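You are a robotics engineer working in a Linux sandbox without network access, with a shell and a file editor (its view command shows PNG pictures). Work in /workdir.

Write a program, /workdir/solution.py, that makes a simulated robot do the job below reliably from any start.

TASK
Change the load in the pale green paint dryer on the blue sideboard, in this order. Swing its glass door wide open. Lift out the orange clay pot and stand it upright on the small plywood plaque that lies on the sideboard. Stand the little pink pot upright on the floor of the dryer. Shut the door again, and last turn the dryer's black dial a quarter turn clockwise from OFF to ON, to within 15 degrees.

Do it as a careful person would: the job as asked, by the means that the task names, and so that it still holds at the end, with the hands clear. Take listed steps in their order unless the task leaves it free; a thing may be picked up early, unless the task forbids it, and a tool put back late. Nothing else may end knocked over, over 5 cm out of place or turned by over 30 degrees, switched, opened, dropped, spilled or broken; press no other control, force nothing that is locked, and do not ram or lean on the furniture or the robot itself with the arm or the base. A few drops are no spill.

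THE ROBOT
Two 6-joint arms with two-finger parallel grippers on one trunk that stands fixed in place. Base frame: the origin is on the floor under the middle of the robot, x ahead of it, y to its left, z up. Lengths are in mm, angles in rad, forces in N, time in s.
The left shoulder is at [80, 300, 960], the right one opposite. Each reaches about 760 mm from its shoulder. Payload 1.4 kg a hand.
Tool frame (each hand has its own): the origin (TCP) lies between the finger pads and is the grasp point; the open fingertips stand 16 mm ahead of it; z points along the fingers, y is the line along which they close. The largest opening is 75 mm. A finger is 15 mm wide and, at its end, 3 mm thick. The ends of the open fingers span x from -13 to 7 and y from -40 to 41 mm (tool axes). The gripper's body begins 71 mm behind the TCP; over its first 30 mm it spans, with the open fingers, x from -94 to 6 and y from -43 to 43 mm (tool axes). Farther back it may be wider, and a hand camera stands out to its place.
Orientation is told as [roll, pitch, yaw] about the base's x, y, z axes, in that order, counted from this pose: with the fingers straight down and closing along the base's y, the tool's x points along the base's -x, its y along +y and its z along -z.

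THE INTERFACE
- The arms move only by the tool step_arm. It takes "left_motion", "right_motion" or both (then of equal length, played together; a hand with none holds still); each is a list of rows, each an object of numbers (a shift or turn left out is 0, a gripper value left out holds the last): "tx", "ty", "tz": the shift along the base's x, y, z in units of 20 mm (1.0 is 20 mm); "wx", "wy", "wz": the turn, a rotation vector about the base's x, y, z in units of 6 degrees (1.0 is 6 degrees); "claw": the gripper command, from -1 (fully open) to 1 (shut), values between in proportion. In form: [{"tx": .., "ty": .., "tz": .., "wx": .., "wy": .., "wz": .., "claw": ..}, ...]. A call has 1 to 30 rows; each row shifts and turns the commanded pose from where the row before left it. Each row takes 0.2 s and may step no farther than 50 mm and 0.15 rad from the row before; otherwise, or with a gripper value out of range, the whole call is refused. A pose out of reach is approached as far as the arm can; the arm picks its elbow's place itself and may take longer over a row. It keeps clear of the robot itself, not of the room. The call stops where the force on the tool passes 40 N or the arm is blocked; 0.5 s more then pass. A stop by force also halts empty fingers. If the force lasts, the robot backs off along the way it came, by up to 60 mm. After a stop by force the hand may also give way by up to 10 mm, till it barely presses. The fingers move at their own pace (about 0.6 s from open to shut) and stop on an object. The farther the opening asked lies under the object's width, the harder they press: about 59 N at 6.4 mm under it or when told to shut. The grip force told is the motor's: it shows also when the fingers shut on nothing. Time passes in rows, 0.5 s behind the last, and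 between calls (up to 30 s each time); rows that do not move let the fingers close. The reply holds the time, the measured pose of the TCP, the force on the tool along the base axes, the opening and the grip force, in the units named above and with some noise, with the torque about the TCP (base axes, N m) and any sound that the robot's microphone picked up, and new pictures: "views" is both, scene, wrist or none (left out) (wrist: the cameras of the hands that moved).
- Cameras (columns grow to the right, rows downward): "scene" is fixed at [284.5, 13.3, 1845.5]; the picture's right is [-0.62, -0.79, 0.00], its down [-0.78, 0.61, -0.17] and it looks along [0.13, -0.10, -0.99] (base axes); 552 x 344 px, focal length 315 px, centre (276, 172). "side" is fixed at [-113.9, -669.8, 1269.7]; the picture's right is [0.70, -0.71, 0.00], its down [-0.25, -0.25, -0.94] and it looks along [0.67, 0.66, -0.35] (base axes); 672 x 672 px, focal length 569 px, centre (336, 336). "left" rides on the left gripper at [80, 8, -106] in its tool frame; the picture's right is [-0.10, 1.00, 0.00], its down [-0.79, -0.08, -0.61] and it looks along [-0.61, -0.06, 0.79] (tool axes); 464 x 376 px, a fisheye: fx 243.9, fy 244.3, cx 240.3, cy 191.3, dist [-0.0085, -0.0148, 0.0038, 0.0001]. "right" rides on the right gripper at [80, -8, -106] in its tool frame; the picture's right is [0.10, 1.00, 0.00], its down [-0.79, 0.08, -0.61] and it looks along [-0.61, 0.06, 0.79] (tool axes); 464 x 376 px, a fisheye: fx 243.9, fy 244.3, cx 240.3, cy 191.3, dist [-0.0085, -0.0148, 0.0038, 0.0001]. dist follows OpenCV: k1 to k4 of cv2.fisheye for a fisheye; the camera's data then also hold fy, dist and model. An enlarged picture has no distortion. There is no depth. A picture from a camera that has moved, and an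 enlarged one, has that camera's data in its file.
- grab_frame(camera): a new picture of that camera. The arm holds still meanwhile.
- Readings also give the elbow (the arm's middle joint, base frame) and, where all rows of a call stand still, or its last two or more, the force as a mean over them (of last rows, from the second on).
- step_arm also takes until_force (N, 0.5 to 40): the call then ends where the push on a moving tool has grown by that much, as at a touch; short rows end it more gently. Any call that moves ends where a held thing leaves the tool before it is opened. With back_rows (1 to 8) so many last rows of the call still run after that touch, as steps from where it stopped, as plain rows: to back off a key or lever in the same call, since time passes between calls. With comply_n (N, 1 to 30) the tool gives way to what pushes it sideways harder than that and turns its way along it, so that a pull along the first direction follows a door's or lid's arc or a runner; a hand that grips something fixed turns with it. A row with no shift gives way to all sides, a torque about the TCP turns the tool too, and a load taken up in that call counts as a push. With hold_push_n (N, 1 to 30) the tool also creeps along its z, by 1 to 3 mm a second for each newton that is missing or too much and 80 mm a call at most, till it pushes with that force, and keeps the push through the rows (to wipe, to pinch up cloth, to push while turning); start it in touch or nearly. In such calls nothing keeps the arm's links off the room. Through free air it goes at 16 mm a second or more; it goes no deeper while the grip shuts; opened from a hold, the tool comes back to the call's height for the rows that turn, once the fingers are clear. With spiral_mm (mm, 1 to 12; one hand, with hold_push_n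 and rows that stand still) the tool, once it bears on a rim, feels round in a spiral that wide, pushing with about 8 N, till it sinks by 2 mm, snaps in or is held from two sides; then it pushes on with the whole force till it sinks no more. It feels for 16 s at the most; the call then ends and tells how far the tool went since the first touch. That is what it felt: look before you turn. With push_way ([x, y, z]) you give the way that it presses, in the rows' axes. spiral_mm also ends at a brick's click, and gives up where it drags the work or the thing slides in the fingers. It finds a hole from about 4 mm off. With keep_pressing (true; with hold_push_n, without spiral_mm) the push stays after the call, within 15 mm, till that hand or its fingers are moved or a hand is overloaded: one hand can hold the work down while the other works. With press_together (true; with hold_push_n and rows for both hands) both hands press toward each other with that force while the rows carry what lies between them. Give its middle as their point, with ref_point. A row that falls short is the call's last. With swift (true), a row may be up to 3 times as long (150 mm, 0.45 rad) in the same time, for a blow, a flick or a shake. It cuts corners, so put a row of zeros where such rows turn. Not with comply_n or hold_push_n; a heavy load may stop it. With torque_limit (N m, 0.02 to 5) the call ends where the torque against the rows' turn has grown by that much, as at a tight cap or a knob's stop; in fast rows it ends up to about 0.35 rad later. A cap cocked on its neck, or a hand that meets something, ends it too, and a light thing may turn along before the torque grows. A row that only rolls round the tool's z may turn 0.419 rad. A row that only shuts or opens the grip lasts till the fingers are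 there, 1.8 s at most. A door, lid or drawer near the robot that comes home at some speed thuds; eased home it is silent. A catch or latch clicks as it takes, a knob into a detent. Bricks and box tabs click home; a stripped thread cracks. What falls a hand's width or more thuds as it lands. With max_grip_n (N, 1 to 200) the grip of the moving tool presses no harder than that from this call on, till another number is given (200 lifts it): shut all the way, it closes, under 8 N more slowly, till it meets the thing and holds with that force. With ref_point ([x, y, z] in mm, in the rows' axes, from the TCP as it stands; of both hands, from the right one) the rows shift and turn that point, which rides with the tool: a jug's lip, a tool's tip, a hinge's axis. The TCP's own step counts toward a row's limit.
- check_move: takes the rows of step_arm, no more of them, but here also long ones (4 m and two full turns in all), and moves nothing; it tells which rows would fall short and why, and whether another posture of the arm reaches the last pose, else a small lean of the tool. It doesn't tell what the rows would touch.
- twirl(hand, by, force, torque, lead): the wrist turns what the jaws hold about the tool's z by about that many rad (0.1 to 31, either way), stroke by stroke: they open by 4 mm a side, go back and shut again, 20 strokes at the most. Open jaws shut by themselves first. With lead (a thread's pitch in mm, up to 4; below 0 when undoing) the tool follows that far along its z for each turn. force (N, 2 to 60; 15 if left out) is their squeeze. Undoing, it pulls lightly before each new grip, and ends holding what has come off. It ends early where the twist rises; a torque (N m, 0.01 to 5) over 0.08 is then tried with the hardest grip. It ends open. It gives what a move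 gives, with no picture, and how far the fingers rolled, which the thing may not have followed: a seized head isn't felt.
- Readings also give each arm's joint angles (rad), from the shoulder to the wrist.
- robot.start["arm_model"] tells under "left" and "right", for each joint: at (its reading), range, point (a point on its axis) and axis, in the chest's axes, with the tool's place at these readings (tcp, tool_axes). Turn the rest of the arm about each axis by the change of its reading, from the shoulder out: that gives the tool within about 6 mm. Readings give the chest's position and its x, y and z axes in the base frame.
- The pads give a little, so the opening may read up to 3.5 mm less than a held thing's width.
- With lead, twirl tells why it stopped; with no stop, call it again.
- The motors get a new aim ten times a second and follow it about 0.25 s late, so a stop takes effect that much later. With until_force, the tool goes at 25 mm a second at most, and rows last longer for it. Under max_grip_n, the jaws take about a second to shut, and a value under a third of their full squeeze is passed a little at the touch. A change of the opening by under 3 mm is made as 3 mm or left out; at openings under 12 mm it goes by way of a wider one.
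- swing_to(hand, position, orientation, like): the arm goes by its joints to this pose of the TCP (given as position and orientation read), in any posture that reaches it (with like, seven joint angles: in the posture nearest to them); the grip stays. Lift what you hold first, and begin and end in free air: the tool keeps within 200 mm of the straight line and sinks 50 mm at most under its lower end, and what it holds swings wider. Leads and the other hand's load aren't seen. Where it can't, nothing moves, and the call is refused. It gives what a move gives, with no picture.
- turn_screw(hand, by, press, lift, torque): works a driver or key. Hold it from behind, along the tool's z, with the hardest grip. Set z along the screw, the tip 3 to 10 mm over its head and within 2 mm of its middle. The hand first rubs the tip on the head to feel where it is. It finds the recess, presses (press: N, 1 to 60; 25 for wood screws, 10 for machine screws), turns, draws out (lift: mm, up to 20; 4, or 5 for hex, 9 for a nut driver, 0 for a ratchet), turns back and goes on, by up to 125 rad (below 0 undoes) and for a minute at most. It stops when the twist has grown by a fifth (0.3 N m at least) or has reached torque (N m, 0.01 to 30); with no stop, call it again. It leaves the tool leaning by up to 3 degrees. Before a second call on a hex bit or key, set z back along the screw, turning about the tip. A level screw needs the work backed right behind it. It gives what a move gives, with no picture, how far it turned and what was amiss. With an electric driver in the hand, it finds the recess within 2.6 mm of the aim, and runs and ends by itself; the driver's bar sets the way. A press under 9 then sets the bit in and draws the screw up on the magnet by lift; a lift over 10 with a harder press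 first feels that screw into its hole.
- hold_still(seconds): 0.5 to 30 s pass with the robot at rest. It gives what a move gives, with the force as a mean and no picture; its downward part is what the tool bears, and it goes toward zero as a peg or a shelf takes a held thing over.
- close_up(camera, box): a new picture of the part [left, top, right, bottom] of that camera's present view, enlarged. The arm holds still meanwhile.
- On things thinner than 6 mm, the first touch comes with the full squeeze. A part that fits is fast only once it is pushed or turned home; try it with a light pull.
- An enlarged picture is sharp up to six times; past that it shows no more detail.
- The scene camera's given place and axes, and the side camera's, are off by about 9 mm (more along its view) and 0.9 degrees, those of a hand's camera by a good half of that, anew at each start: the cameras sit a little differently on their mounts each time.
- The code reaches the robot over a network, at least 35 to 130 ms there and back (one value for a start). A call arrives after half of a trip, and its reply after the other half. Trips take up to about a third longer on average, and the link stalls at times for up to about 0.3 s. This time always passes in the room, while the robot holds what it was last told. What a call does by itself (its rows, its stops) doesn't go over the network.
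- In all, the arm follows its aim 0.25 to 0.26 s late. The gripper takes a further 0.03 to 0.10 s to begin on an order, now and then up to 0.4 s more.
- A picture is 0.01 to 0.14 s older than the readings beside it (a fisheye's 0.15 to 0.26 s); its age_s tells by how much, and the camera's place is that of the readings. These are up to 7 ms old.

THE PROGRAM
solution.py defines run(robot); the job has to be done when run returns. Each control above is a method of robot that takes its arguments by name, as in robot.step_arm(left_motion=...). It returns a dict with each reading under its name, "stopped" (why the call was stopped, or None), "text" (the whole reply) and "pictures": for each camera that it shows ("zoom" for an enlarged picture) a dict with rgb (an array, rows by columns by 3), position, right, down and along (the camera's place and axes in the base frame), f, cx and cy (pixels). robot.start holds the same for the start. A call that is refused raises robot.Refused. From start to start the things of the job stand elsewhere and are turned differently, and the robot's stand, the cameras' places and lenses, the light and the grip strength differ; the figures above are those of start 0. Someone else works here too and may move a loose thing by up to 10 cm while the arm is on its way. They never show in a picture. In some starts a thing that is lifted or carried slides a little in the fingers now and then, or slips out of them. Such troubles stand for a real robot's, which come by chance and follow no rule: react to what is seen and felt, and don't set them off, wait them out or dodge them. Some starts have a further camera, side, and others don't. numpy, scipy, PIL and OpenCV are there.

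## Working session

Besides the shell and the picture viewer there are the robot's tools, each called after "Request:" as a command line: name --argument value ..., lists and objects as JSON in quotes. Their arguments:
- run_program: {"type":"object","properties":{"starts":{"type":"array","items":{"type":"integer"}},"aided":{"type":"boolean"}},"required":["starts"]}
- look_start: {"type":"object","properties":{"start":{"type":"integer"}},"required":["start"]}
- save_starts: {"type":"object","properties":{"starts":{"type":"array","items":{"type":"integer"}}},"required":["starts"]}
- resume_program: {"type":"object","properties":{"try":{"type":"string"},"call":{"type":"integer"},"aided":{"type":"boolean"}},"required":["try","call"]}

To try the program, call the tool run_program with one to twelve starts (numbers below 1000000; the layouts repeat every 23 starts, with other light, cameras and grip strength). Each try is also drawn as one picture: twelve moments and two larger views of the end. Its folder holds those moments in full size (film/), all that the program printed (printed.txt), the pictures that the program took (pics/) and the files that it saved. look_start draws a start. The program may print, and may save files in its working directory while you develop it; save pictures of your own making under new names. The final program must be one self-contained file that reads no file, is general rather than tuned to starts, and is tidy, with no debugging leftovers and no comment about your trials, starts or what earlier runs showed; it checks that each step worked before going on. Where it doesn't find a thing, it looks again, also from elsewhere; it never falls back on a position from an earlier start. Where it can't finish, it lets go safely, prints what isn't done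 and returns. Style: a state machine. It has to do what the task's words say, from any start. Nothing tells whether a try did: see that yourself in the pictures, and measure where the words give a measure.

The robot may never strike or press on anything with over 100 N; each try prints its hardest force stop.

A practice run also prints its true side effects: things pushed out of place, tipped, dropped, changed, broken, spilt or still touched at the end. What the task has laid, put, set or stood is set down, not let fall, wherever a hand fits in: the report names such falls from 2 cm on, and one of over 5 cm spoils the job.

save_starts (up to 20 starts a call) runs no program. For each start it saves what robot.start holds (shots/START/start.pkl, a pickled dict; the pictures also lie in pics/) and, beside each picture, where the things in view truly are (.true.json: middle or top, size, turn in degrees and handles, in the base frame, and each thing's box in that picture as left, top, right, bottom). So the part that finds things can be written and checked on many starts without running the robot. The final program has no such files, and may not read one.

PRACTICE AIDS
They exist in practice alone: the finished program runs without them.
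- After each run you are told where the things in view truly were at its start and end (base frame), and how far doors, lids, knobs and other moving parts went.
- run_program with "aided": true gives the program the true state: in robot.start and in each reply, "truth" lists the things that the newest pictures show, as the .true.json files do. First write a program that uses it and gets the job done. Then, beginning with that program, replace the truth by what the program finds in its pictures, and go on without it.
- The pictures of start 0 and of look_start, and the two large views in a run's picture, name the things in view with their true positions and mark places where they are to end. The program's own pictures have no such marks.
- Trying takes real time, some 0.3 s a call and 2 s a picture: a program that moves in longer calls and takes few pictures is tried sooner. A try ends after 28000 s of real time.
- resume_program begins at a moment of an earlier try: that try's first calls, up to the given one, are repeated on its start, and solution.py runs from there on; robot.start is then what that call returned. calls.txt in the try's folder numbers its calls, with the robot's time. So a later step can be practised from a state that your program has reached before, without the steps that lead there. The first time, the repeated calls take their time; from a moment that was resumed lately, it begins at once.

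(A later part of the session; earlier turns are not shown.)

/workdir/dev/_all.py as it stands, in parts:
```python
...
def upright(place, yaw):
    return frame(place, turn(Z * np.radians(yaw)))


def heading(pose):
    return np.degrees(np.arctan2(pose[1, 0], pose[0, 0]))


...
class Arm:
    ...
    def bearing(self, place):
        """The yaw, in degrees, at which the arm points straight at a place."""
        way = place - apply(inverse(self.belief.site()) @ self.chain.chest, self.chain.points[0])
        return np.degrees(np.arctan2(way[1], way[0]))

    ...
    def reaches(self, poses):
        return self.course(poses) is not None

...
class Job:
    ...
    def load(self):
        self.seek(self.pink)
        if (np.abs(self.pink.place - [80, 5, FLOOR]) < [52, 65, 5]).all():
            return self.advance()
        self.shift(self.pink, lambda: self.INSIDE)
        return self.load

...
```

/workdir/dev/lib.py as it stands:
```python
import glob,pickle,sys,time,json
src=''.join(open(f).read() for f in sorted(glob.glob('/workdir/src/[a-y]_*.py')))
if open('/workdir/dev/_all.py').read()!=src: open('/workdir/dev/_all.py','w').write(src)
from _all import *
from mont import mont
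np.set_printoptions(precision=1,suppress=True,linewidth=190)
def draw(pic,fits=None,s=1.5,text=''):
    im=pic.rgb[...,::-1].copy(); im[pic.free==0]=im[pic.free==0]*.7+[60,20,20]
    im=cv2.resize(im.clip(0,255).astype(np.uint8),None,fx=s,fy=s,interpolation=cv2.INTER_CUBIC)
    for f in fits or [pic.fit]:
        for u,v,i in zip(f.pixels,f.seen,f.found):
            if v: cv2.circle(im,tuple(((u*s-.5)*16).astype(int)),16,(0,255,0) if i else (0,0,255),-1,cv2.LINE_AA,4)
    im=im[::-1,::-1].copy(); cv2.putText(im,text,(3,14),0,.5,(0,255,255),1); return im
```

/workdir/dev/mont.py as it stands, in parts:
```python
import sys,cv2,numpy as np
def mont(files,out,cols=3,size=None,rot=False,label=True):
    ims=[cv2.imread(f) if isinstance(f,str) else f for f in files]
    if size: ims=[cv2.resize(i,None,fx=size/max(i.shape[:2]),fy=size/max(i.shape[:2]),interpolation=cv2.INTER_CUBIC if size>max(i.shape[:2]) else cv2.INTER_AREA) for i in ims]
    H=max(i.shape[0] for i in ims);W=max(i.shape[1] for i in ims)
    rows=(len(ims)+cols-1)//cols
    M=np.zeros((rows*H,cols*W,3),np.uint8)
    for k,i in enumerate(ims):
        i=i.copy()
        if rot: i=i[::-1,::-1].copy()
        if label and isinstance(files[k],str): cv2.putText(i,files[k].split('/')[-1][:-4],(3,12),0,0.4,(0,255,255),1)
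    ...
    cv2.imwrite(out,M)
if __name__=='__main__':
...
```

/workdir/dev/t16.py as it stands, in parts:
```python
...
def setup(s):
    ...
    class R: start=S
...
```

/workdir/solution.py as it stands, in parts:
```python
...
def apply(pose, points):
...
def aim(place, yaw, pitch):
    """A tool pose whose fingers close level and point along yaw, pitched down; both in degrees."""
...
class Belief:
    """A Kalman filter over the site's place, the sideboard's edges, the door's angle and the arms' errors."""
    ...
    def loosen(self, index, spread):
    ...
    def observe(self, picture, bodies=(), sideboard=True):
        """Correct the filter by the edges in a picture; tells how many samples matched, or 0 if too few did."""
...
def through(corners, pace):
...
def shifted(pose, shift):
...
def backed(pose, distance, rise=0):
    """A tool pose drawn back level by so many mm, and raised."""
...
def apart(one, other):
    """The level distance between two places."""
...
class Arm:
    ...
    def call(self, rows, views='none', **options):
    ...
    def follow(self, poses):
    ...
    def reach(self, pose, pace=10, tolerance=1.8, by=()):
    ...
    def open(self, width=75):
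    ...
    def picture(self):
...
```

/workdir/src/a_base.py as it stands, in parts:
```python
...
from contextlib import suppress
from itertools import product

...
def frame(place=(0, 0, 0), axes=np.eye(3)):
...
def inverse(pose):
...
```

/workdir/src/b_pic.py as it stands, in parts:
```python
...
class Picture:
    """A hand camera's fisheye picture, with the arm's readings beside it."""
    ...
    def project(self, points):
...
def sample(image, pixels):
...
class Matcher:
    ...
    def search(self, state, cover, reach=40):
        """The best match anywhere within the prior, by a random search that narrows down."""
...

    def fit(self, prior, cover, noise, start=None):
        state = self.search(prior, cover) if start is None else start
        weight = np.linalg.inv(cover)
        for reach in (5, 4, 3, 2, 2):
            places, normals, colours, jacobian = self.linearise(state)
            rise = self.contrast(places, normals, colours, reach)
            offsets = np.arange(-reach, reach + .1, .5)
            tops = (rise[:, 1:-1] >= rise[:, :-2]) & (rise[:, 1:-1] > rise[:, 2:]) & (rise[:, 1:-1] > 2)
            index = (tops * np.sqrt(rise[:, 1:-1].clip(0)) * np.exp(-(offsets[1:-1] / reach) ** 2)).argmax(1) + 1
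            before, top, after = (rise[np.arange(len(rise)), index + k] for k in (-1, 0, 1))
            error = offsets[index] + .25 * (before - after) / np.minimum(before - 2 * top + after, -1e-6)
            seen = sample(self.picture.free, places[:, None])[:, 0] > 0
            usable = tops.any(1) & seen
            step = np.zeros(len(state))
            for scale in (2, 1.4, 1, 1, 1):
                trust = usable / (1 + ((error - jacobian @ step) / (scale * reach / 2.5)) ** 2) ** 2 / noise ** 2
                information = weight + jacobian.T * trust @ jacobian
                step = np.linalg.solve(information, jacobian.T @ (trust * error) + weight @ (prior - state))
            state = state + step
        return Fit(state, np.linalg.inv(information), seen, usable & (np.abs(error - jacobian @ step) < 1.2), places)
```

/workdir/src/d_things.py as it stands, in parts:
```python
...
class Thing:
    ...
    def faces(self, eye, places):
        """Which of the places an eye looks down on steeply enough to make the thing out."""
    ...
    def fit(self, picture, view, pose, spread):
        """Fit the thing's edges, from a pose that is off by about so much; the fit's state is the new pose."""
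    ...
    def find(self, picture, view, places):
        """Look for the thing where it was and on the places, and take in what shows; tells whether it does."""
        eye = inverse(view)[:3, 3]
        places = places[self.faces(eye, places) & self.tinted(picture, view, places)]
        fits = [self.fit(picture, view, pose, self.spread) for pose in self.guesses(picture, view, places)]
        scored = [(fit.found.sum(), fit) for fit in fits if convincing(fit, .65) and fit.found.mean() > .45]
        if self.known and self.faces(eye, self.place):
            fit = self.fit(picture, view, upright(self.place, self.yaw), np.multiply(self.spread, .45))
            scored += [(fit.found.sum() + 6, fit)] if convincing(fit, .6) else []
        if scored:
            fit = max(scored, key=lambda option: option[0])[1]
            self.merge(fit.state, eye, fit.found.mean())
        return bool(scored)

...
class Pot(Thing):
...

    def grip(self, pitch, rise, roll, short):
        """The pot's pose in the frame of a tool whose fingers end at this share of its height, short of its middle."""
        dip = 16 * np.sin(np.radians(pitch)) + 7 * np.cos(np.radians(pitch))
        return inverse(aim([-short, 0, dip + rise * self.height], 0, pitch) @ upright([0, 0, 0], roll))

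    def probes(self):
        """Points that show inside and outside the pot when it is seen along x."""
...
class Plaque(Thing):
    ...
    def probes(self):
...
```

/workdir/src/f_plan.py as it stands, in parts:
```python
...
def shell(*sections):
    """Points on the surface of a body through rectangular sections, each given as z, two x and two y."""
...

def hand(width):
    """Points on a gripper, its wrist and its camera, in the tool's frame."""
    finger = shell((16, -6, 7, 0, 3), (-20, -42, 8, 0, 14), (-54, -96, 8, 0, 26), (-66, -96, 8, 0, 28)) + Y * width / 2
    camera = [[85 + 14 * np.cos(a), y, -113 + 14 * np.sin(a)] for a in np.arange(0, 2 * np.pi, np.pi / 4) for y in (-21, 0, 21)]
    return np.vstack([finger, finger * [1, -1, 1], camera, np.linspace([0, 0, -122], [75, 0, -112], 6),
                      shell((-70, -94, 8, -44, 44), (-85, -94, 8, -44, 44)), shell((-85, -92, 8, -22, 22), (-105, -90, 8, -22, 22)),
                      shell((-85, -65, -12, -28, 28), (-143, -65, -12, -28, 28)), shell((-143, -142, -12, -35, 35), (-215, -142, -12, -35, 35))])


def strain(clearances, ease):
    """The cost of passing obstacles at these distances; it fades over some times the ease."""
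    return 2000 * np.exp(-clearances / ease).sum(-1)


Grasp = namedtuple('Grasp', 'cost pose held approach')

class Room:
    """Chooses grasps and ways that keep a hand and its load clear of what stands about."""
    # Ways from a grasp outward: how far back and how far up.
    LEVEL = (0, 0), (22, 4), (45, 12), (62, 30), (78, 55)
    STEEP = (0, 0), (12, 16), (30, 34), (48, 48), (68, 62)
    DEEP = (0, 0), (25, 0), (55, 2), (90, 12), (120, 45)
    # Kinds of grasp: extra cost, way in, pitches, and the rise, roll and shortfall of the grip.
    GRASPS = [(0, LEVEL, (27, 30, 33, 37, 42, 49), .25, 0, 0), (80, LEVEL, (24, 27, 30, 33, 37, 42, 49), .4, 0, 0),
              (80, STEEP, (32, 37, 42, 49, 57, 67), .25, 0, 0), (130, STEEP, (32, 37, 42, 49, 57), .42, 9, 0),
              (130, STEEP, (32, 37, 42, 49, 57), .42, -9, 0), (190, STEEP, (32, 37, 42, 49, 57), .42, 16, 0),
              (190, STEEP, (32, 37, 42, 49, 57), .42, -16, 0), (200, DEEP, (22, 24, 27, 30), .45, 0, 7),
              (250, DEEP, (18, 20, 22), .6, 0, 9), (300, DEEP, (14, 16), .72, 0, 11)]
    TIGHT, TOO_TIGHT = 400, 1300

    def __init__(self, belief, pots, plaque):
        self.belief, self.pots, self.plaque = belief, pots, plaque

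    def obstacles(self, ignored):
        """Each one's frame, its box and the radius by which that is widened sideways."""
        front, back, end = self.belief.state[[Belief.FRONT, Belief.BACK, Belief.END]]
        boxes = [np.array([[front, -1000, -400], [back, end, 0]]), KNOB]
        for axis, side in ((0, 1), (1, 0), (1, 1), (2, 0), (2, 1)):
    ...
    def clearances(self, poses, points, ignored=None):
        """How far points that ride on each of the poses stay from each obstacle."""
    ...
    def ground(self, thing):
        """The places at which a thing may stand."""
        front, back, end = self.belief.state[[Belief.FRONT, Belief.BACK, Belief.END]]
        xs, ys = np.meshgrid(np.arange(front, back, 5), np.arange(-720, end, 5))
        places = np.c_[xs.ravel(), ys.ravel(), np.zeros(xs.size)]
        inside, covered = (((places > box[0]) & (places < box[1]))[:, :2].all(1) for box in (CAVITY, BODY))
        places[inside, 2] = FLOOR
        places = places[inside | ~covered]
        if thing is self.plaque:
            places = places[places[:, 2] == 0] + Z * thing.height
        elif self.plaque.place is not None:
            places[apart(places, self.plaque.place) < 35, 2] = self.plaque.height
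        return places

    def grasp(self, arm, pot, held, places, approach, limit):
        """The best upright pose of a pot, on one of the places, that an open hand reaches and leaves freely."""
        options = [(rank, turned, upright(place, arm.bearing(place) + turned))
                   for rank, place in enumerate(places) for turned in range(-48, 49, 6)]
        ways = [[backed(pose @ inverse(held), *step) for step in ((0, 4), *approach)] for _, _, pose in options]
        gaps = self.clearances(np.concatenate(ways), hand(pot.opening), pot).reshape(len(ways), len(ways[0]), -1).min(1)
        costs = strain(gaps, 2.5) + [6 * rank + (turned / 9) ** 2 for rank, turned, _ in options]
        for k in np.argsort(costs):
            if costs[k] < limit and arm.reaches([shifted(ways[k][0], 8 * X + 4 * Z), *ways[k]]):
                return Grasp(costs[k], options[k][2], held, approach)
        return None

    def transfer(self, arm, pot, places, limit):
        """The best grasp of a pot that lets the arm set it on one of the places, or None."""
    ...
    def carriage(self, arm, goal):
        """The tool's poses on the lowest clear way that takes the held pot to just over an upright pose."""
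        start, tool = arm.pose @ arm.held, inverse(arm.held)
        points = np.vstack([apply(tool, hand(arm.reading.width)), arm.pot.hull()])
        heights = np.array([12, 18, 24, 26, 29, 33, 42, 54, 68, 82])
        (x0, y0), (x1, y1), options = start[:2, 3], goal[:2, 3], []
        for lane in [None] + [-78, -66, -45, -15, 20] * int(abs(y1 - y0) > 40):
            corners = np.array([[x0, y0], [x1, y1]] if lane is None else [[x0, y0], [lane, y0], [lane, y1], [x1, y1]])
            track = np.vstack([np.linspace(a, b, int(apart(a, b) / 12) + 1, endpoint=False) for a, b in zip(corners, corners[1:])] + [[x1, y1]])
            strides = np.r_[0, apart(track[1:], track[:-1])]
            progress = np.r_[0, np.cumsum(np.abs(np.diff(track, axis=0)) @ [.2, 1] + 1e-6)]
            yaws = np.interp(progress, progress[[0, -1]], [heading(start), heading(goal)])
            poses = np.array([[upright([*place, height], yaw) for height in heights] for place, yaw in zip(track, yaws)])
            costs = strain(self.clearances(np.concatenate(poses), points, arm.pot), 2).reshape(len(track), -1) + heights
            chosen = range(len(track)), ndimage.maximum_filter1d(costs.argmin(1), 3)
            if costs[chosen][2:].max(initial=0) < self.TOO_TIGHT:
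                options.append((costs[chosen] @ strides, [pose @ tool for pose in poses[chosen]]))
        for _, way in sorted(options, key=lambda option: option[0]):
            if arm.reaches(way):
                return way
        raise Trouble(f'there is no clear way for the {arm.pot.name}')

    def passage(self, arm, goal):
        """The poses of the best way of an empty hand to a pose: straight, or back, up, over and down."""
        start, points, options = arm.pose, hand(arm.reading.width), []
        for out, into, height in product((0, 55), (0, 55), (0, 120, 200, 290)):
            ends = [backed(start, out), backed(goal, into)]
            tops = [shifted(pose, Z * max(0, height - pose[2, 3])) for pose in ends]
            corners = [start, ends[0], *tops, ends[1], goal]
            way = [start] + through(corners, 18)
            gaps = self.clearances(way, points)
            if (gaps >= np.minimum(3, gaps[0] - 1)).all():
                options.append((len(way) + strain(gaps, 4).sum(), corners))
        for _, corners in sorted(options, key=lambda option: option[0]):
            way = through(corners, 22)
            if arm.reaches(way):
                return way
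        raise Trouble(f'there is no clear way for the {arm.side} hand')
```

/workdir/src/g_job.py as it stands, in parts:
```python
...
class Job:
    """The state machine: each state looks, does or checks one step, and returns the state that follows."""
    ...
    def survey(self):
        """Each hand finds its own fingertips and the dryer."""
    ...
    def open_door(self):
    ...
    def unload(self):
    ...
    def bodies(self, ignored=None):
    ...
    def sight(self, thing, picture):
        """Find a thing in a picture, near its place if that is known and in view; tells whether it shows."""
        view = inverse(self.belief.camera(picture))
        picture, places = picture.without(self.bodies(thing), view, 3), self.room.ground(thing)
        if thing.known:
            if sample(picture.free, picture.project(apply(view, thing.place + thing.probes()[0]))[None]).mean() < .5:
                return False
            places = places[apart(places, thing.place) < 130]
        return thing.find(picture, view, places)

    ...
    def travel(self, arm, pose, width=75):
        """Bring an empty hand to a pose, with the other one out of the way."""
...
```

View /workdir/dev/h0.png

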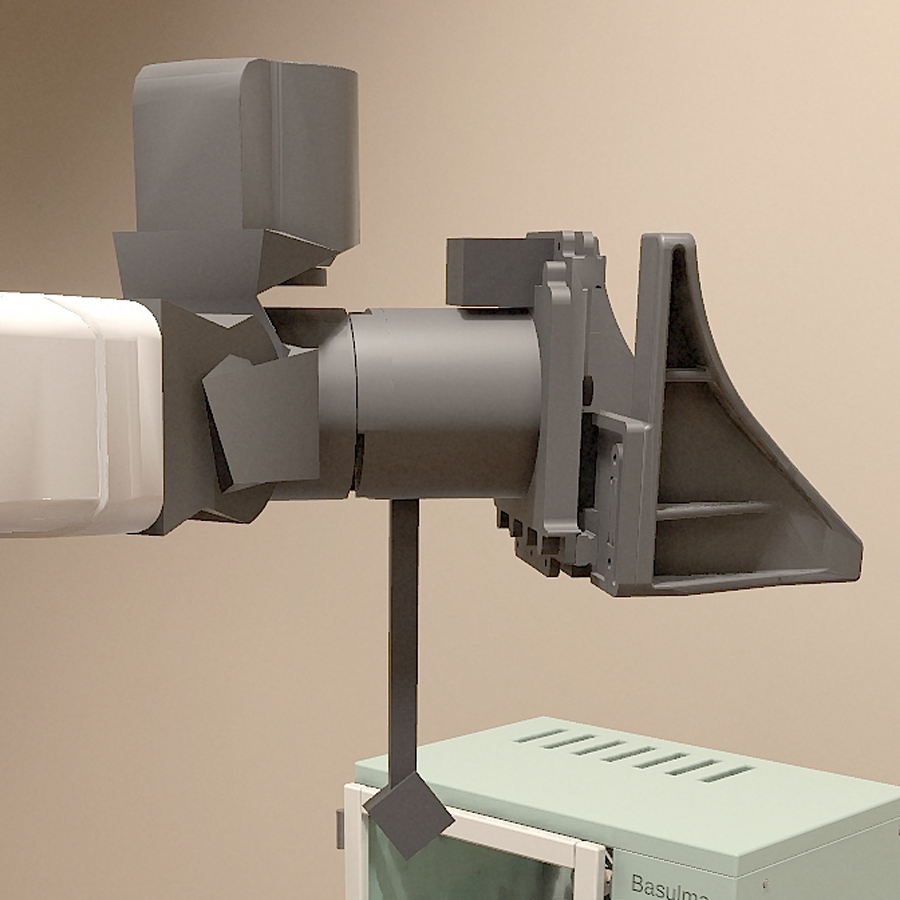

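```bash
cd /workdir; cp -r src dev/src_v3; python - <<'EOF'
import re
def sub(f,a,b):
    s=open(f).read(); assert s.count(a)==1,(f,a,s.count(a)); open(f,'w').write(s.replace(a,b))
sub('src/b_pic.py',"""    def fit(self, prior, cover, noise, start=None):
        state = self.search(prior, cover) if start is None else start
        weight = np.linalg.inv(cover)""","""    def fit(self, prior, cover, noise):
        state, weight = self.search(prior, cover), np.linalg.inv(cover)""")
sub('src/d_things.py',"""        if self.known and self.faces(eye, self.place):""","""        if self.place is not None and self.faces(eye, self.place):""")
sub('src/g_job.py',"""        if thing.known:
            if sample(picture.free, picture.project(apply(view, thing.place + thing.probes()[0]))[None]).mean() < .5:
                return False
            places = places[apart(places, thing.place) < 130]
        return thing.find(picture, view, places)""","""        if thing.place is not None:
            in_view = sample(picture.free, picture.project(apply(view, thing.place + thing.probes()[0]))[None]).mean() > .5
            places = places[apart(places, thing.place) < (130 * in_view if thing.known else 220)]
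        return thing.find(picture, view, places)""")
sub('src/f_plan.py',"""np.meshgrid(np.arange(front, back, 5), np.arange(-720, end, 5))""","""np.meshgrid(np.arange(front, min(back, 220), 5), np.arange(-720, end, 5))""")
EOF
cat > dev/probe.py <<'EOF'

import pickle
np.set_printoptions(precision=1, suppress=True, linewidth=190)
def run(robot):
    j = Job(robot); j.survey()
    while j.done < 1: j.open_door()
    for _ in range(4):
        if j.done < 2: j.unload()
    out = []
    L, R = j.left, j.right
    def look(arm):
        j.belief.loosen(Belief.SITE, np.array([2, 2, .3, .008]))
        r = arm.call([{}], views='both'); p = Picture(r, arm.side); n = j.belief.observe(p, j.bodies())
        T = {t['name']: t for t in r['truth']}
        return n, np.r_[T['dryer door']['pivot'], T['dryer dial']['pivot'] if 'dryer dial' in T else [np.nan] * 3]
    for arm, place, yaw, pitch, way, w in PROBES(L, R):
        P = aim(place, yaw, pitch)
        try:
            j.travel(arm, backed(P, place[0] + 60, 40), w); look(arm)
            arm.reach(backed(P, place[0] - 20), by=[backed(P, place[0] + 20, 12)]); look(arm)
            arm.reach(P); n, t0 = look(arm); arm.reach(P); rows = []
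            try:
                for k in range(1, 16):
                    goal = shifted(P, way * 3 * k); arm.follow([goal]); n, t = look(arm)
                    rows.append((n, arm.pose, goal, arm.reading.force, t - t0, arm.reading.width))
                    if np.nanmax(np.abs(t - t0)) > 1.5 or (goal - arm.pose)[:3, 3] @ way > 10: break
            except Trouble as e:
                n, t = look(arm); rows.append((n, arm.pose, goal, arm.reading.force, t - t0, arm.reading.width)); print(str(e)[:120])
            out.append((arm.side, place, yaw, pitch, way, rows)); pickle.dump(out, open('probe.pkl', 'wb'))
            print(place, yaw, pitch, way, len(rows), rows[-1][1][:3, 3], rows[-1][2][:3, 3], rows[-1][4])
            arm.reach(P, tolerance=5); arm.follow(through([arm.pose, backed(P, place[0] - 20), backed(P, place[0] + 20, 12), backed(P, place[0] + 60, 40)], 10))
        except Trouble as t: print(place, yaw, pitch, t); break
EOF
(cat src/[a-y]_*.py dev/probe.py; cat <<'EOF'
def PROBES(L, R):
    return ((L, [85, 5, 78], -5, 14, X, 70), (L, [75, 5, 64], -5, 20, X, 70), (L, [60, 5, 55], -5, 27, X, 70), (L, [70, 5, 78], -5, 15, -Z, 70),
            (L, [70, 5, 72], -5, 18, Z, 70), (L, [75, -20, 70], -20, 18, -Y, 66), (L, [75, -15, 70], 0, 18, -Y, 66), (L, [75, 25, 70], 12, 18, Y, 66), (L, [80, -10, 75], -30, 16, X, 66))
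EOF
) > solution.py; python -c "import solution"
```

```text
(no output)
```

Request:
run_program --starts '[1]' --aided true

```text
start 1: the program ran to its end; ended at 393 s after 282 calls; force stops 0; side effects: none; picture: runs/017_start1/film.png
truly, at the start (base frame, mm): dryer door middle [582.0, 104.0, 906.0], turned to 0.0 degrees (shut 0.0, open 110.0); spare clay pot middle [640.0, 100.0, 848.0], turned 90.0 degrees; spare plaque middle [549.0, -364.0, 803.0], turned 60.0 degrees; painted mini pot middle [583.0, -175.0, 820.0], turned -158.0 degrees; paint dryer top [660.0, 105.0, 820.0], turned 90.0 degrees; dryer dial middle [581.0, -30.0, 880.0], turned to 0.0 degrees (shut 0.0, open 90.0)
truly, at the end (base frame, mm): dryer door middle [496.0, 254.0, 906.0], turned to 107.5 degrees (shut 0.0, open 110.0); spare clay pot middle [543.0, -368.0, 834.0], turned 71.0 degrees; spare plaque middle [549.0, -364.0, 803.0], turned 61.0 degrees; painted mini pot middle [583.0, -175.0, 820.0], turned -158.0 degrees; paint dryer top [669.0, 107.0, 820.0], turned 88.0 degrees; dryer dial middle [585.0, -25.0, 880.0], turned to 0.0 degrees (shut 0.0, open 90.0); paint dryer middle [683.0, 75.0, 902.0], turned -92.0 degrees; dryer fan middle [762.0, 103.0, 910.0], turned to -0.7 degrees (shut 0.0, open 360.0); paint dryer cord middle [877.0, -76.0, 826.0]; lamp start key middle [680.0, -380.0, 902.0], slid to -0.0 (shut 0.0, open 3.0); paint dryer plug middle [935.0, -100.0, 940.0], turned -90.0 degrees; lamp tray middle [677.0, -330.0, 821.0], slid to 0.0 (shut 0.0, open 115.0)
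truly, parts that move: dryer door turns from 0 (shut) to 110 (open) degrees: 0 at the start, 0 to 107.6 on the way, 107.5 at the end; dryer dial turns from 0 (shut) to 90 (open) degrees: 0 at the start, 0 to 0 on the way, 0 at the end; lamp start key slides from 0 (shut) to 3 (open) mm: -0 at the start, -0 to -0 on the way, -0 at the end; lamp tray slides from 0 (shut) to 115 (open) mm: 0 at the start, 0 to 0 on the way, 0 at the end; dryer fan turns from 0 (shut) to 360 (open) degrees: 0 at the start, -0.7 to 0 on the way, -0.7 at the end; left sideboard door turns from 0 (shut) to 108 (open) degrees: 0 at the start, 0 to 0 on the way, 0 at the end; top sideboard drawer slides from 0 (shut) to 348 (open) mm: 0 at the start, 0 to 0 on the way, 0 at the end; kitchen scale tare button slides from 0 (shut) to 2 (open) mm: -0 at the start, -0 to -0 on the way, -0 at the end
[85, 5, 78] -5 14 [1. 0. 0.] 1 [84.5  8.  74.7] [88.  5. 78.] [4. 2. 0. 1. 2. 0.]
[75, 5, 64] -5 20 [1. 0. 0.] 11 [104.8   5.9  67.2] [108.   5.  64.] [4. 1. 0. 1. 1. 0.]
[60, 5, 55] -5 27 [1. 0. 0.] 10 [85.8  6.5 58. ] [90.  5. 55.] [5. 2. 0. 2. 2. 0.]
[70, 5, 78] -5 15 [-0. -0. -1.] 6 [72.6  4.2 72.4] [70.  5. 60.] [0. 0. 0. 0. 0. 0.]
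[70, 5, 72] -5 18 [0. 0. 1.] 4 [65.3  6.6 70.3] [70.  5. 84.] [0. 0. 0. 0. 0. 0.]
[75, -20, 70] -20 18 [-0. -1. -0.] 12 [ 77.5 -43.8  67.7] [ 75. -56.  70.] [0. 0. 0. 0. 0. 0.]
[75, -15, 70] 0 18 [-0. -1. -0.] 9 [ 74.4 -28.8  66.1] [ 75. -42.  70.] [0. 0. 0. 0. 0. 0.]
[75, 25, 70] 12 18 [0. 1. 0.] 13 [72.1 51.  66.4] [75. 64. 70.] [0. 0. 0. 0. 0. 0.]
[80, -10, 75] -30 16 there is no clear way for the left hand
```

```bash
cd /workdir/dev; cat > t24.py <<'EOF'
from lib import *
out=pickle.load(open(sys.argv[1],'rb'))
def ang(P): return np.array([np.degrees(np.arctan2(P[1,2],P[0,2])), np.degrees(np.arcsin(-P[2,2])), np.degrees(np.arcsin(P[2,1]))])
for side,place,yaw,pitch,way,rows in out:
    print(place,yaw,pitch,way)
    for n,P,G,F,t,w in rows[-7:]: print('   ',n,P[:3,3],ang(P),'goal',G[:3,3],'F',F,t[:3],w)
EOF
python t24.py ../runs/017_start1/probe.pkl
```

```text
[85, 5, 78] -5 14 [1. 0. 0.]
    37 [84.5  8.  74.7] [-4.4 14.6  0. ] goal [88.  5. 78.] F [-12.7   3.3   0.3] [4. 2. 0.] 70.2
[75, 5, 64] -5 20 [1. 0. 0.]
    39 [87.5  4.2 64.9] [-5.1 20.1 -0.1] goal [90.  5. 64.] F [-5.5  1.6  2.2] [0. 0. 0.] 70.2
    34 [91.1  4.7 64.5] [-5.1 20.2 -0.2] goal [93.  5. 64.] F [-5.9  1.4  1.4] [0. 0. 0.] 70.2
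    35 [94.4  5.  65.1] [-5.  20.1 -0.2] goal [96.  5. 64.] F [-5.9  1.9  2. ] [0. 0. 0.] 70.2
    33 [98.2  4.  65.9] [-5.1 20.  -0.3] goal [99.  5. 64.] F [-5.7  1.2  1.5] [0. 0. 0.] 70.2
    32 [100.8   4.5  65.5] [-5.  20.1 -0.3] goal [102.   5.  64.] F [-6.   1.5  1.5] [0. 0. 0.] 70.2
    30 [101.5   4.   65.6] [-5.1 20.  -0.3] goal [105.   5.  64.] F [-10.    2.9   1.5] [1. 0. 0.] 70.2
    31 [104.8   5.9  67.2] [-5.  19.7 -0.4] goal [108.   5.  64.] F [-10.6   3.7   1.4] [4. 1. 0.] 70.2
[60, 5, 55] -5 27 [1. 0. 0.]
    56 [72.7  6.2 54.9] [-5. 27. -0.] goal [72.  5. 55.] F [-5.2  1.9  0.9] [0. 0. 0.] 70.2
    48 [76.1  6.  54.9] [-5.2 27.  -0.1] goal [75.  5. 55.] F [-6.8  2.1  1.1] [0. 0. 0.] 70.2
    44 [77.7  5.4 55.2] [-5.2 26.9 -0.2] goal [78.  5. 55.] F [-6.3  0.6  1.2] [0. 0. 0.] 70.2
    46 [81.1  4.6 55.8] [-5.3 26.9 -0.2] goal [81.  5. 55.] F [-6.   2.6  0.4] [0. 0. 0.] 70.2
    43 [83.9  4.4 55.6] [-5.1 26.9 -0.1] goal [84.  5. 55.] F [-5.6  1.2  1.4] [0. 0. 0.] 70.2
    43 [83.9  5.1 55.6] [-5.2 27.1 -0.1] goal [87.  5. 55.] F [-9.8  3.8  0.9] [1. 1. 0.] 70.2
    36 [85.8  6.5 58. ] [-5.1 26.7 -0.2] goal [90.  5. 55.] F [-10.1   3.2   0.8] [5. 2. 0.] 70.2
[70, 5, 78] -5 15 [-0. -0. -1.]
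    68 [69.9  5.  74.5] [-4.7 15.3  0.4] goal [70.  5. 75.] F [-2.8  0.2  2.2] [0. 0. 0.] 70.2
    65 [70.4  4.2 73.1] [-4.8 15.   0.1] goal [70.  5. 72.] F [ 0.7 -0.9  1.8] [0. 0. 0.] 70.2
    76 [69.5  4.5 70.2] [-5.3 14.8 -0.2] goal [70.  5. 69.] F [ 0.7 -1.5  2.9] [0. 0. 0.] 70.2
    74 [70.   4.8 70.1] [-5.  14.8 -0.2] goal [70.  5. 66.] F [-5.   2.3  3.3] [0. 0. 0.] 70.2
    75 [70.6  4.9 71. ] [-5.1 14.3  0.1] goal [70.  5. 63.] F [-6.3  2.4  3.7] [0. 0. 0.] 70.2
    66 [72.6  4.2 72.4] [-5.1 13.9 -0.3] goal [70.  5. 60.] F [-5.   1.8  4.7] [0. 0. 0.] 70.2
[70, 5, 72] -5 18 [0. 0. 1.]
    67 [68.9  6.1 69.8] [-4.5 18.9  0.1] goal [70.  5. 75.] F [ 3.6  0.  -1.8] [0. 0. 0.] 70.2
    68 [68.8  6.  71.2] [-4.6 19.   0.1] goal [70.  5. 78.] F [ 2.8 -1.6 -3.1] [0. 0. 0.] 70.2
    76 [66.7  6.  71.1] [-4.8 19.3  0.2] goal [70.  5. 81.] F [ 6.4 -2.1 -3.6] [0. 0. 0.] 70.2
    75 [65.3  6.6 70.3] [-4.7 19.9  0.3] goal [70.  5. 84.] F [ 2.3 -0.9 -5.5] [0. 0. 0.] 70.2
[75, -20, 70] -20 18 [-0. -1. -0.]
    86 [ 75.3 -37.1  70.1] [-20.1  18.1  -0.1] goal [ 75. -38.  70.] F [-5.9  3.7  1.6] [0. 0. 0.] 67.0
    92 [ 76.6 -39.4  71.4] [-19.9  17.3  -0.1] goal [ 75. -41.  70.] F [-2.4  1.8  1.1] [0. 0. 0.] 67.0
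    90 [ 74.7 -42.9  68.5] [-20.2  18.2  -0. ] goal [ 75. -44.  70.] F [-1.7  2.7  1.7] [0. 0. 0.] 67.0
    93 [ 74.4 -44.   68.4] [-20.   18.2   0. ] goal [ 75. -47.  70.] F [-5.3  2.2  2.2] [0. 0. 0.] 67.0
    96 [ 75.7 -43.7  68.3] [-19.5  18.1  -0. ] goal [ 75. -50.  70.] F [-7.1  5.   2.1] [0. 0. 0.] 67.0
    90 [ 76.2 -43.6  68. ] [-18.9  18.    0. ] goal [ 75. -53.  70.] F [-5.8  4.7  0.3] [0. 0. 0.] 67.0
    78 [ 77.5 -43.8  67.7] [-18.5  18.1  -0.2] goal [ 75. -56.  70.] F [-8.2  7.6  0.8] [0. 0. 0.] 66.7
[75, -15, 70] 0 18 [-0. -1. -0.]
    56 [ 74.2 -22.9  66.3] [-0.  18.5  0.1] goal [ 75. -24.  70.] F [-4.   3.3  0.8] [0. 0. 0.] 67.0
    57 [ 73.7 -25.4  67.7] [ 0.1 18.3  0. ] goal [ 75. -27.  70.] F [-5.3  3.5  1.5] [0. 0. 0.] 67.0
    61 [ 73.4 -28.5  66.6] [ 0.  18.4  0. ] goal [ 75. -30.  70.] F [-6.2  3.3  1.1] [0. 0. 0.] 67.0
    59 [ 73.4 -31.1  66.5] [ 0.2 18.5  0.1] goal [ 75. -33.  70.] F [-5.7  4.1  1.1] [0. 0. 0.] 67.0
    59 [ 73.1 -30.3  66.9] [ 0.8 18.5  0.3] goal [ 75. -36.  70.] F [-4.9  4.3  1.3] [0. 0. 0.] 67.0
    54 [ 73.  -29.7  66.6] [ 1.1 18.4  0.3] goal [ 75. -39.  70.] F [-6.5  5.   1.7] [0. 0. 0.] 67.0
    56 [ 74.4 -28.8  66.1] [ 1.6 18.7  0.5] goal [ 75. -42.  70.] F [-8.6  6.2  2.2] [0. 0. 0.] 66.7
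[75, 25, 70] 12 18 [0. 1. 0.]
    63 [73.2 46.1 67.3] [12.  18.3  0.2] goal [75. 46. 70.] F [ 4.8 -2.8 -1.7] [0. 0. 0.] 67.0
    64 [73.5 48.5 67.8] [11.9 18.3  0.2] goal [75. 49. 70.] F [ 5.3 -2.8 -2.2] [0. 0. 0.] 67.0
    65 [73.7 51.2 67.4] [11.9 18.1  0.1] goal [75. 52. 70.] F [ 3.8 -1.9 -2.3] [0. 0. 0.] 67.0
    62 [72.7 51.5 66.3] [11.5 18.3  0.2] goal [75. 55. 70.] F [ 3.2 -2.  -2.1] [0. 0. 0.] 67.0
    64 [73.  51.8 66.2] [11.4 18.3  0.3] goal [75. 58. 70.] F [ 4.6 -2.9 -1.7] [0. 0. 0.] 67.0
    66 [73.  51.7 66.1] [11.1 18.2  0.2] goal [75. 61. 70.] F [ 3.1 -5.  -2.1] [0. 0. 0.] 67.0
    63 [72.1 51.  66.4] [10.7 18.5  0. ] goal [75. 64. 70.] F [ 4.2 -4.4 -1.6] [0. 0. 0.] 67.0
```

```bash
cd /workdir; python - <<'EOF'
def sub(f,a,b):
    s=open(f).read(); assert s.count(a)==1,(f,a,s.count(a)); open(f,'w').write(s.replace(a,b))
f='src/f_plan.py'
s=open(f).read()
a=s.index('def hand(width):'); b=s.index('def strain(')
s=s[:a]+'''def drum(middle, axis, radius, length):
    """Points on the side of a cylinder that lies along the tool's x, y or z."""
    ring = [np.roll([0, np.cos(a), np.sin(a)], axis) * radius for a in np.arange(0, 2 * np.pi, np.pi / 8)]
    return np.vstack([middle + np.eye(3)[axis] * along + ring for along in np.linspace(-length / 2, length / 2, length // 12 + 2)])


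@lru_cache
def hand(width):
    """Points on a gripper, its wrist and its camera, in the tool's frame."""
    finger = shell((16, -6, 7, 0, 3), (-20, -46, 8, 0, 14), (-54, -91, 8, 0, 24), (-66, -91, 8, 0, 26)) + Y * width / 2
    body = shell((-70, -92, 8, -44, 44), (-85, -92, 8, -44, 44)), shell((-85, -91, -70, -22, 22), (-115, -91, -70, -22, 22))
    wrist = drum([-44, 0, -140], 2, 29, 110), drum([-118.5, 0, -166.5], 0, 28.5, 63), drum([-44, 0, -240], 1, 32, 70)
    camera = drum([86, 0, -113], 1, 16.5, 36), np.linspace([0, 0, -122], [75, 0, -112], 6)
    return np.vstack([finger, finger * [1, -1, 1], *body, *wrist, *camera])


'''+s[b:]
open(f,'w').write(s)
sub('src/a_base.py','from itertools import product','from functools import lru_cache\nfrom itertools import product')
sub(f,"Grasp = namedtuple('Grasp', 'cost pose held approach')","Grasp = namedtuple('Grasp', 'cost pose held approach opening')")
sub(f,"""              (190, STEEP, (32, 37, 42, 49, 57), .42, -16, 0), (200, DEEP, (22, 24, 27, 30), .45, 0, 7),
              (250, DEEP, (18, 20, 22), .6, 0, 9), (300, DEEP, (14, 16), .72, 0, 11)]
    TIGHT, TOO_TIGHT = 400, 1300
""","""              (190, STEEP, (32, 37, 42, 49, 57), .42, -16, 0)]
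    # Pitches and heights over the dryer's floor at which the hand fits between its ceiling and the sideboard.
    FLAT = (15, 51.6), (17, 47.8), (20, 43), (24, 36)
    TIGHT, TOO_TIGHT, BRUSHING = 400, 1300, 3600
""")
sub(f,"""    def grasp(self, arm, pot, held, places, approach, limit):
        \"\"\"The best upright pose of a pot, on one of the places, that an open hand reaches and leaves freely.\"\"\"
        options = [(rank, turned, upright(place, arm.bearing(place) + turned))
                   for rank, place in enumerate(places) for turned in range(-48, 49, 6)]
        ways = [[backed(pose @ inverse(held), *step) for step in ((0, 4), *approach)] for _, _, pose in options]
        gaps = self.clearances(np.concatenate(ways), hand(pot.opening), pot).reshape(len(ways), len(ways[0]), -1).min(1)
        costs = strain(gaps, 2.5) + [6 * rank + (turned / 9) ** 2 for rank, turned, _ in options]
        for k in np.argsort(costs):
            if costs[k] < limit and arm.reaches([shifted(ways[k][0], 8 * X + 4 * Z), *ways[k]]):
                return Grasp(costs[k], options[k][2], held, approach)
        return None
""","""    def grasp(self, arm, pot, held, places, approach, limit, opening=None):
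        \"\"\"The best upright pose of a pot, on one of the places, that an open hand reaches and leaves freely.\"\"\"
        opening, spare = opening or pot.opening, 0 if approach is self.DEEP else 4
        options = [(rank, turned, upright(place, arm.bearing(place) + turned))
                   for rank, place in enumerate(places) for turned in range(-55, 56, 5)]
        ways = [[backed(pose @ inverse(held), *step) for step in ((0, spare), *approach)] for _, _, pose in options]
        gaps = self.clearances(np.concatenate(ways), hand(opening), pot).reshape(len(ways), len(ways[0]), -1).min(1)
        costs = strain(gaps, 2.5) + [6 * rank + (turned / 9) ** 2 for rank, turned, _ in options]
        for k in np.argsort(costs):
            if costs[k] < limit and gaps[k].min() > 1 and arm.reaches([shifted(ways[k][0], spare * (2 * X + Z)), *ways[k]]):
                return Grasp(costs[k], options[k][2], held, approach, opening)
        return None

    def fetch(self, arm, pot):
        \"\"\"The best flat grasp of a pot deep in the dryer or by its wall, short of its middle if need be; or None.\"\"\"
        options = []
        for (pitch, height), short in product(self.FLAT, (0, 8, 14, 19, 23, 27, 30)):
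            beyond = max(0, short - 15) / pot.radius
            opening, extra = 2 * pot.radius * np.sqrt(1 - beyond ** 2) + 6, 8 * short + 12000 * beyond ** 2
            limit = min([self.BRUSHING] + [option.cost - extra for option in options])
            if height < pot.height + 5 and (beyond == 0 or height > pot.band):
                grasp = self.grasp(arm, pot, inverse(aim([-short, 0, height], 0, pitch)), [pot.place], self.DEEP, limit, opening)
                options += [grasp._replace(cost=grasp.cost + extra)] if grasp else []
        return min(options, key=lambda option: option.cost, default=None)
""")
sub(f,"hand(arm.reading.width)), arm.pot","hand(round(arm.reading.width))), arm.pot")
sub(f,"arm.pose, hand(arm.reading.width), []","arm.pose, hand(round(arm.reading.width)), []")
s=open(f).read()
s=s.replace(".25, 0, 0)",".25, 0)").replace(".4, 0, 0)",".4, 0)").replace("9, 0)","9)").replace("16, 0)","16)").replace("and the rise, roll and shortfall of the grip","and the rise and roll of the grip")
open(f,'w').write(s)
sub('src/d_things.py',"""    def grip(self, pitch, rise, roll, short):
        \"\"\"The pot's pose in the frame of a tool whose fingers end at this share of its height, short of its middle.\"\"\"""","""    def grip(self, pitch, rise, roll):
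        \"\"\"The pot's pose in the frame of a tool whose fingers end at this share of its height.\"\"\"""")
sub('src/d_things.py',"aim([-short, 0, dip + rise * self.height], 0, pitch)","aim(Z * (dip + rise * self.height), 0, pitch)")
EOF
sed -n 28,50p src/f_plan.py; cd dev; python t16.py; cat > t21.py <<'EOF'
from t16 import *
def sh(p): 
    t=inverse(p.held)[:3,3]
    return f'{p.cost:.0f}/y{heading(p.pose):.0f}/p{np.degrees(np.arcsin(-p.held[2,2])):.0f}/s{-t[0]:.0f}'
for s in map(int,sys.argv[1:]):
    j,O=setup(s); r=j.room; print(s,O); t=time.time()
    for x in (35,55,70,85,100,112,125,136):
        row=[]
        for y in (-54,-44,-25,5,35,55,64):
            j.clay.place=np.array([x,y,20.]); ps=[(r.transfer(a,j.clay,j.STAGE[:2],400),a.side[0].upper()) for a in (j.left,j.right)]
            if not any(p[0] for p in ps): ps=[(r.fetch(a,j.clay),a.side[0]) for a in (j.left,j.right)]
            p=min(ps,key=lambda p:p[0].cost if p[0] else 1e9); row.append(f'{p[1]+sh(p[0]) if p[0] else "-":19}')
        print(f'{x:3}',*row,flush=True)
    print(time.time()-t)
EOF
(python t21.py 0 > o1.txt &  python t21.py 1 > o2.txt; wait); cat o1.txt o2.txt
```

```text
    return np.vstack([finger, finger * [1, -1, 1], *body, *wrist, *camera])


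def strain(clearances, ease):
    """The cost of passing obstacles at these distances; it fades over some times the ease."""
    return 2000 * np.exp(-clearances / ease).sum(-1)


Grasp = namedtuple('Grasp', 'cost pose held approach opening')


class Room:
    """Chooses grasps and ways that keep a hand and its load clear of what stands about."""
    # Ways from a grasp outward: how far back and how far up.
    LEVEL = (0, 0), (22, 4), (45, 12), (62, 30), (78, 55)
    STEEP = (0, 0), (12, 16), (30, 34), (48, 48), (68, 62)
    DEEP = (0, 0), (25, 0), (55, 2), (90, 12), (120, 45)
    # Kinds of grasp: extra cost, way in, pitches, and the rise and roll of the grip.
    GRASPS = [(0, LEVEL, (27, 30, 33, 37, 42, 49), .25, 0), (80, LEVEL, (24, 27, 30, 33, 37, 42, 49), .4, 0),
              (80, STEEP, (32, 37, 42, 49, 57, 67), .25, 0), (130, STEEP, (32, 37, 42, 49, 57), .42, 9),
              (130, STEEP, (32, 37, 42, 49, 57), .42, -9), (190, STEEP, (32, 37, 42, 49, 57), .42, 16),
              (190, STEEP, (32, 37, 42, 49, 57), .42, -16)]
    # Pitches and heights over the dryer's floor at which the hand fits between its ceiling and the sideboard.
0 [640.   0.] [ -32. -244.] [ -56. -412.] 250/y5/p27/h28/r0/a4 - 250/y-5/p27/h28/r0/a4 15/y28/p37/h29/r0/a4 | 169/y6/p30/h24/r0/a4 - 71/y6/p37/h25/r0/a4 168/y-31/p30/h24/r0/a4 6s
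1 [590. 100.] [  -7. -275.] [ -41. -464.] 360/y15/p27/h28/r0/a4 - 247/y-4/p27/h28/r0/a4 17/y34/p37/h29/r0/a4 | 188/y13/p30/h24/r0/a4 257/y-22/p27/h30/r0/a4 71/y13/p37/h25/r0/a4 166/y-25/p30/h24/r0/a4 8s
2 [640. 100.] [  75. -242.] [ -48. -502.] - - 247/y-3/p27/h28/r0/a4 16/y31/p37/h29/r0/a4 | - - 111/y19/p37/h25/r0/a4 165/y-23/p30/h24/r0/a4 6s
5 [640.  50.] [  91. -231.] [ -32. -379.] - - 249/y-2/p27/h28/r0/a4 16/y27/p37/h29/r0/a4 | - - 252/y25/p37/h31/r0/a4 166/y-27/p30/h24/r0/a4 5s
11 [590. 100.] [  25. -217.] [ -63. -333.] 360/y15/p27/h28/r0/a4 248/y-4/p27/h28/r0/a4 247/y-4/p27/h28/r0/a4 17/y34/p37/h29/r0/a4 | - - 214/y73/p42/h33/r-7/a16 166/y-25/p30/h24/r0/a4 5s
12 [590.  50.] [ -64. -198.] [ -28. -425.] 255/y1/p27/h28/r0/a4 - 250/y-3/p27/h28/r0/a4 16/y30/p37/h29/r0/a4 | 173/y18/p30/h24/r0/a4 173/y-34/p30/h24/r0/a4 71/y18/p37/h25/r0/a4 168/y-30/p30/h24/r0/a4 5s
20 [640. 100.] [ -72. -130.] [ -54. -294.] - 294/y-3/p24/h35/r0/a4 247/y-3/p27/h28/r0/a4 19/y21/p37/h29/r0/a4 | - 165/y-28/p30/h24/r0/a4 71/y23/p37/h25/r0/a4 165/y-23/p30/h24/r0/a4 12s
0 [640.   0. 800.]
 35 l1049/y-35/p24/s14  l289/y-29/p24/s14   L211/y-23/p30/s-0   L46/y-1/p30/s-0     R231/y19/p30/s-0    r267/y35/p24/s14    r449/y46/p24/s14   
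 55 l1236/y-29/p20/s19  l484/y-28/p24/s14   l244/y-12/p24/s-0   L288/y0/p27/s0      r245/y13/p24/s8     r507/y39/p24/s8     r720/y45/p24/s14   
 70 l1671/y-29/p20/s23  l715/y-28/p24/s14   l346/y-12/p24/s14   r285/y0/p24/s8      r357/y12/p24/s14    r540/y34/p24/s14    r1360/y39/p20/s19  
 85 l2175/y-28/p20/s23  l1101/y-27/p20/s14  l501/y-21/p24/s14   l455/y-9/p24/s8     r501/y22/p24/s14    r1089/y33/p20/s14   r1516/y34/p20/s19  
100 l2553/y-28/p17/s19  l1831/y-27/p20/s23  l1033/y-16/p20/s14  l986/y-8/p20/s8     l1183/y4/p20/s8     r1922/y28/p17/s19   r2676/y28/p17/s23  
112 l4184/y-27/p15/s27  l3093/y-21/p15/s23  l1896/y-15/p17/s19  l1520/y-8/p20/s19   l1396/y4/p20/s19    l3877/y16/p17/s27   r4959/y28/p15/s30  
125 -                   -                   r3978/y1/p17/s23    l3074/y-8/p15/s23   l3102/y4/p15/s23    -                   -                  
136 -                   -                   r5249/y1/p15/s30    -                   l5095/y-0/p15/s30   -                   -                  
107.21749973297119
1 [590. 100. 800.]
 35 l966/y-34/p20/s19   l302/y-28/p24/s14   L206/y-22/p30/s-0   L43/y1/p30/s-0      L244/y19/p30/s-0    r266/y39/p24/s14    r457/y44/p24/s14   
 55 l1395/y-28/p20/s19  l526/y-28/p24/s14   l240/y-11/p24/s-0   L295/y2/p27/s0      r248/y22/p24/s8     r511/y38/p24/s8     r717/y43/p24/s14   
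 70 l1764/y-28/p20/s23  l780/y-27/p24/s14   l334/y-11/p24/s14   l290/y-3/p24/s14    l337/y10/p24/s14    l563/y36/p24/s14    l1228/y37/p24/s14  
 85 l2284/y-27/p20/s23  l1120/y-27/p20/s14  l464/y-15/p24/s8    l453/y-8/p24/s8     l476/y15/p24/s8     l1089/y32/p20/s14   l1595/y33/p20/s19  
100 l2402/y-27/p20/s23  l1571/y-21/p20/s19  l1033/y-15/p20/s14  l983/y-7/p20/s8     l1043/y15/p20/s14   l1621/y22/p20/s19   l2493/y28/p20/s23  
112 l3814/y-27/p15/s23  l2538/y-21/p17/s23  l1384/y-4/p20/s19   l1248/y-2/p20/s19   l1406/y6/p20/s19    l2553/y22/p17/s23   l3897/y23/p17/s27  
125 l5590/y-21/p15/s30  l4277/y-15/p15/s27  l2653/y-4/p15/s19   l2531/y-2/p15/s19   l2796/y6/p15/s19    l4340/y18/p15/s27   l6317/y18/p15/s30  
136 -                   -                   l4971/y-4/p15/s30   l4919/y-1/p15/s30   l4996/y1/p15/s30    -                   -                  
110.10233736038208
```

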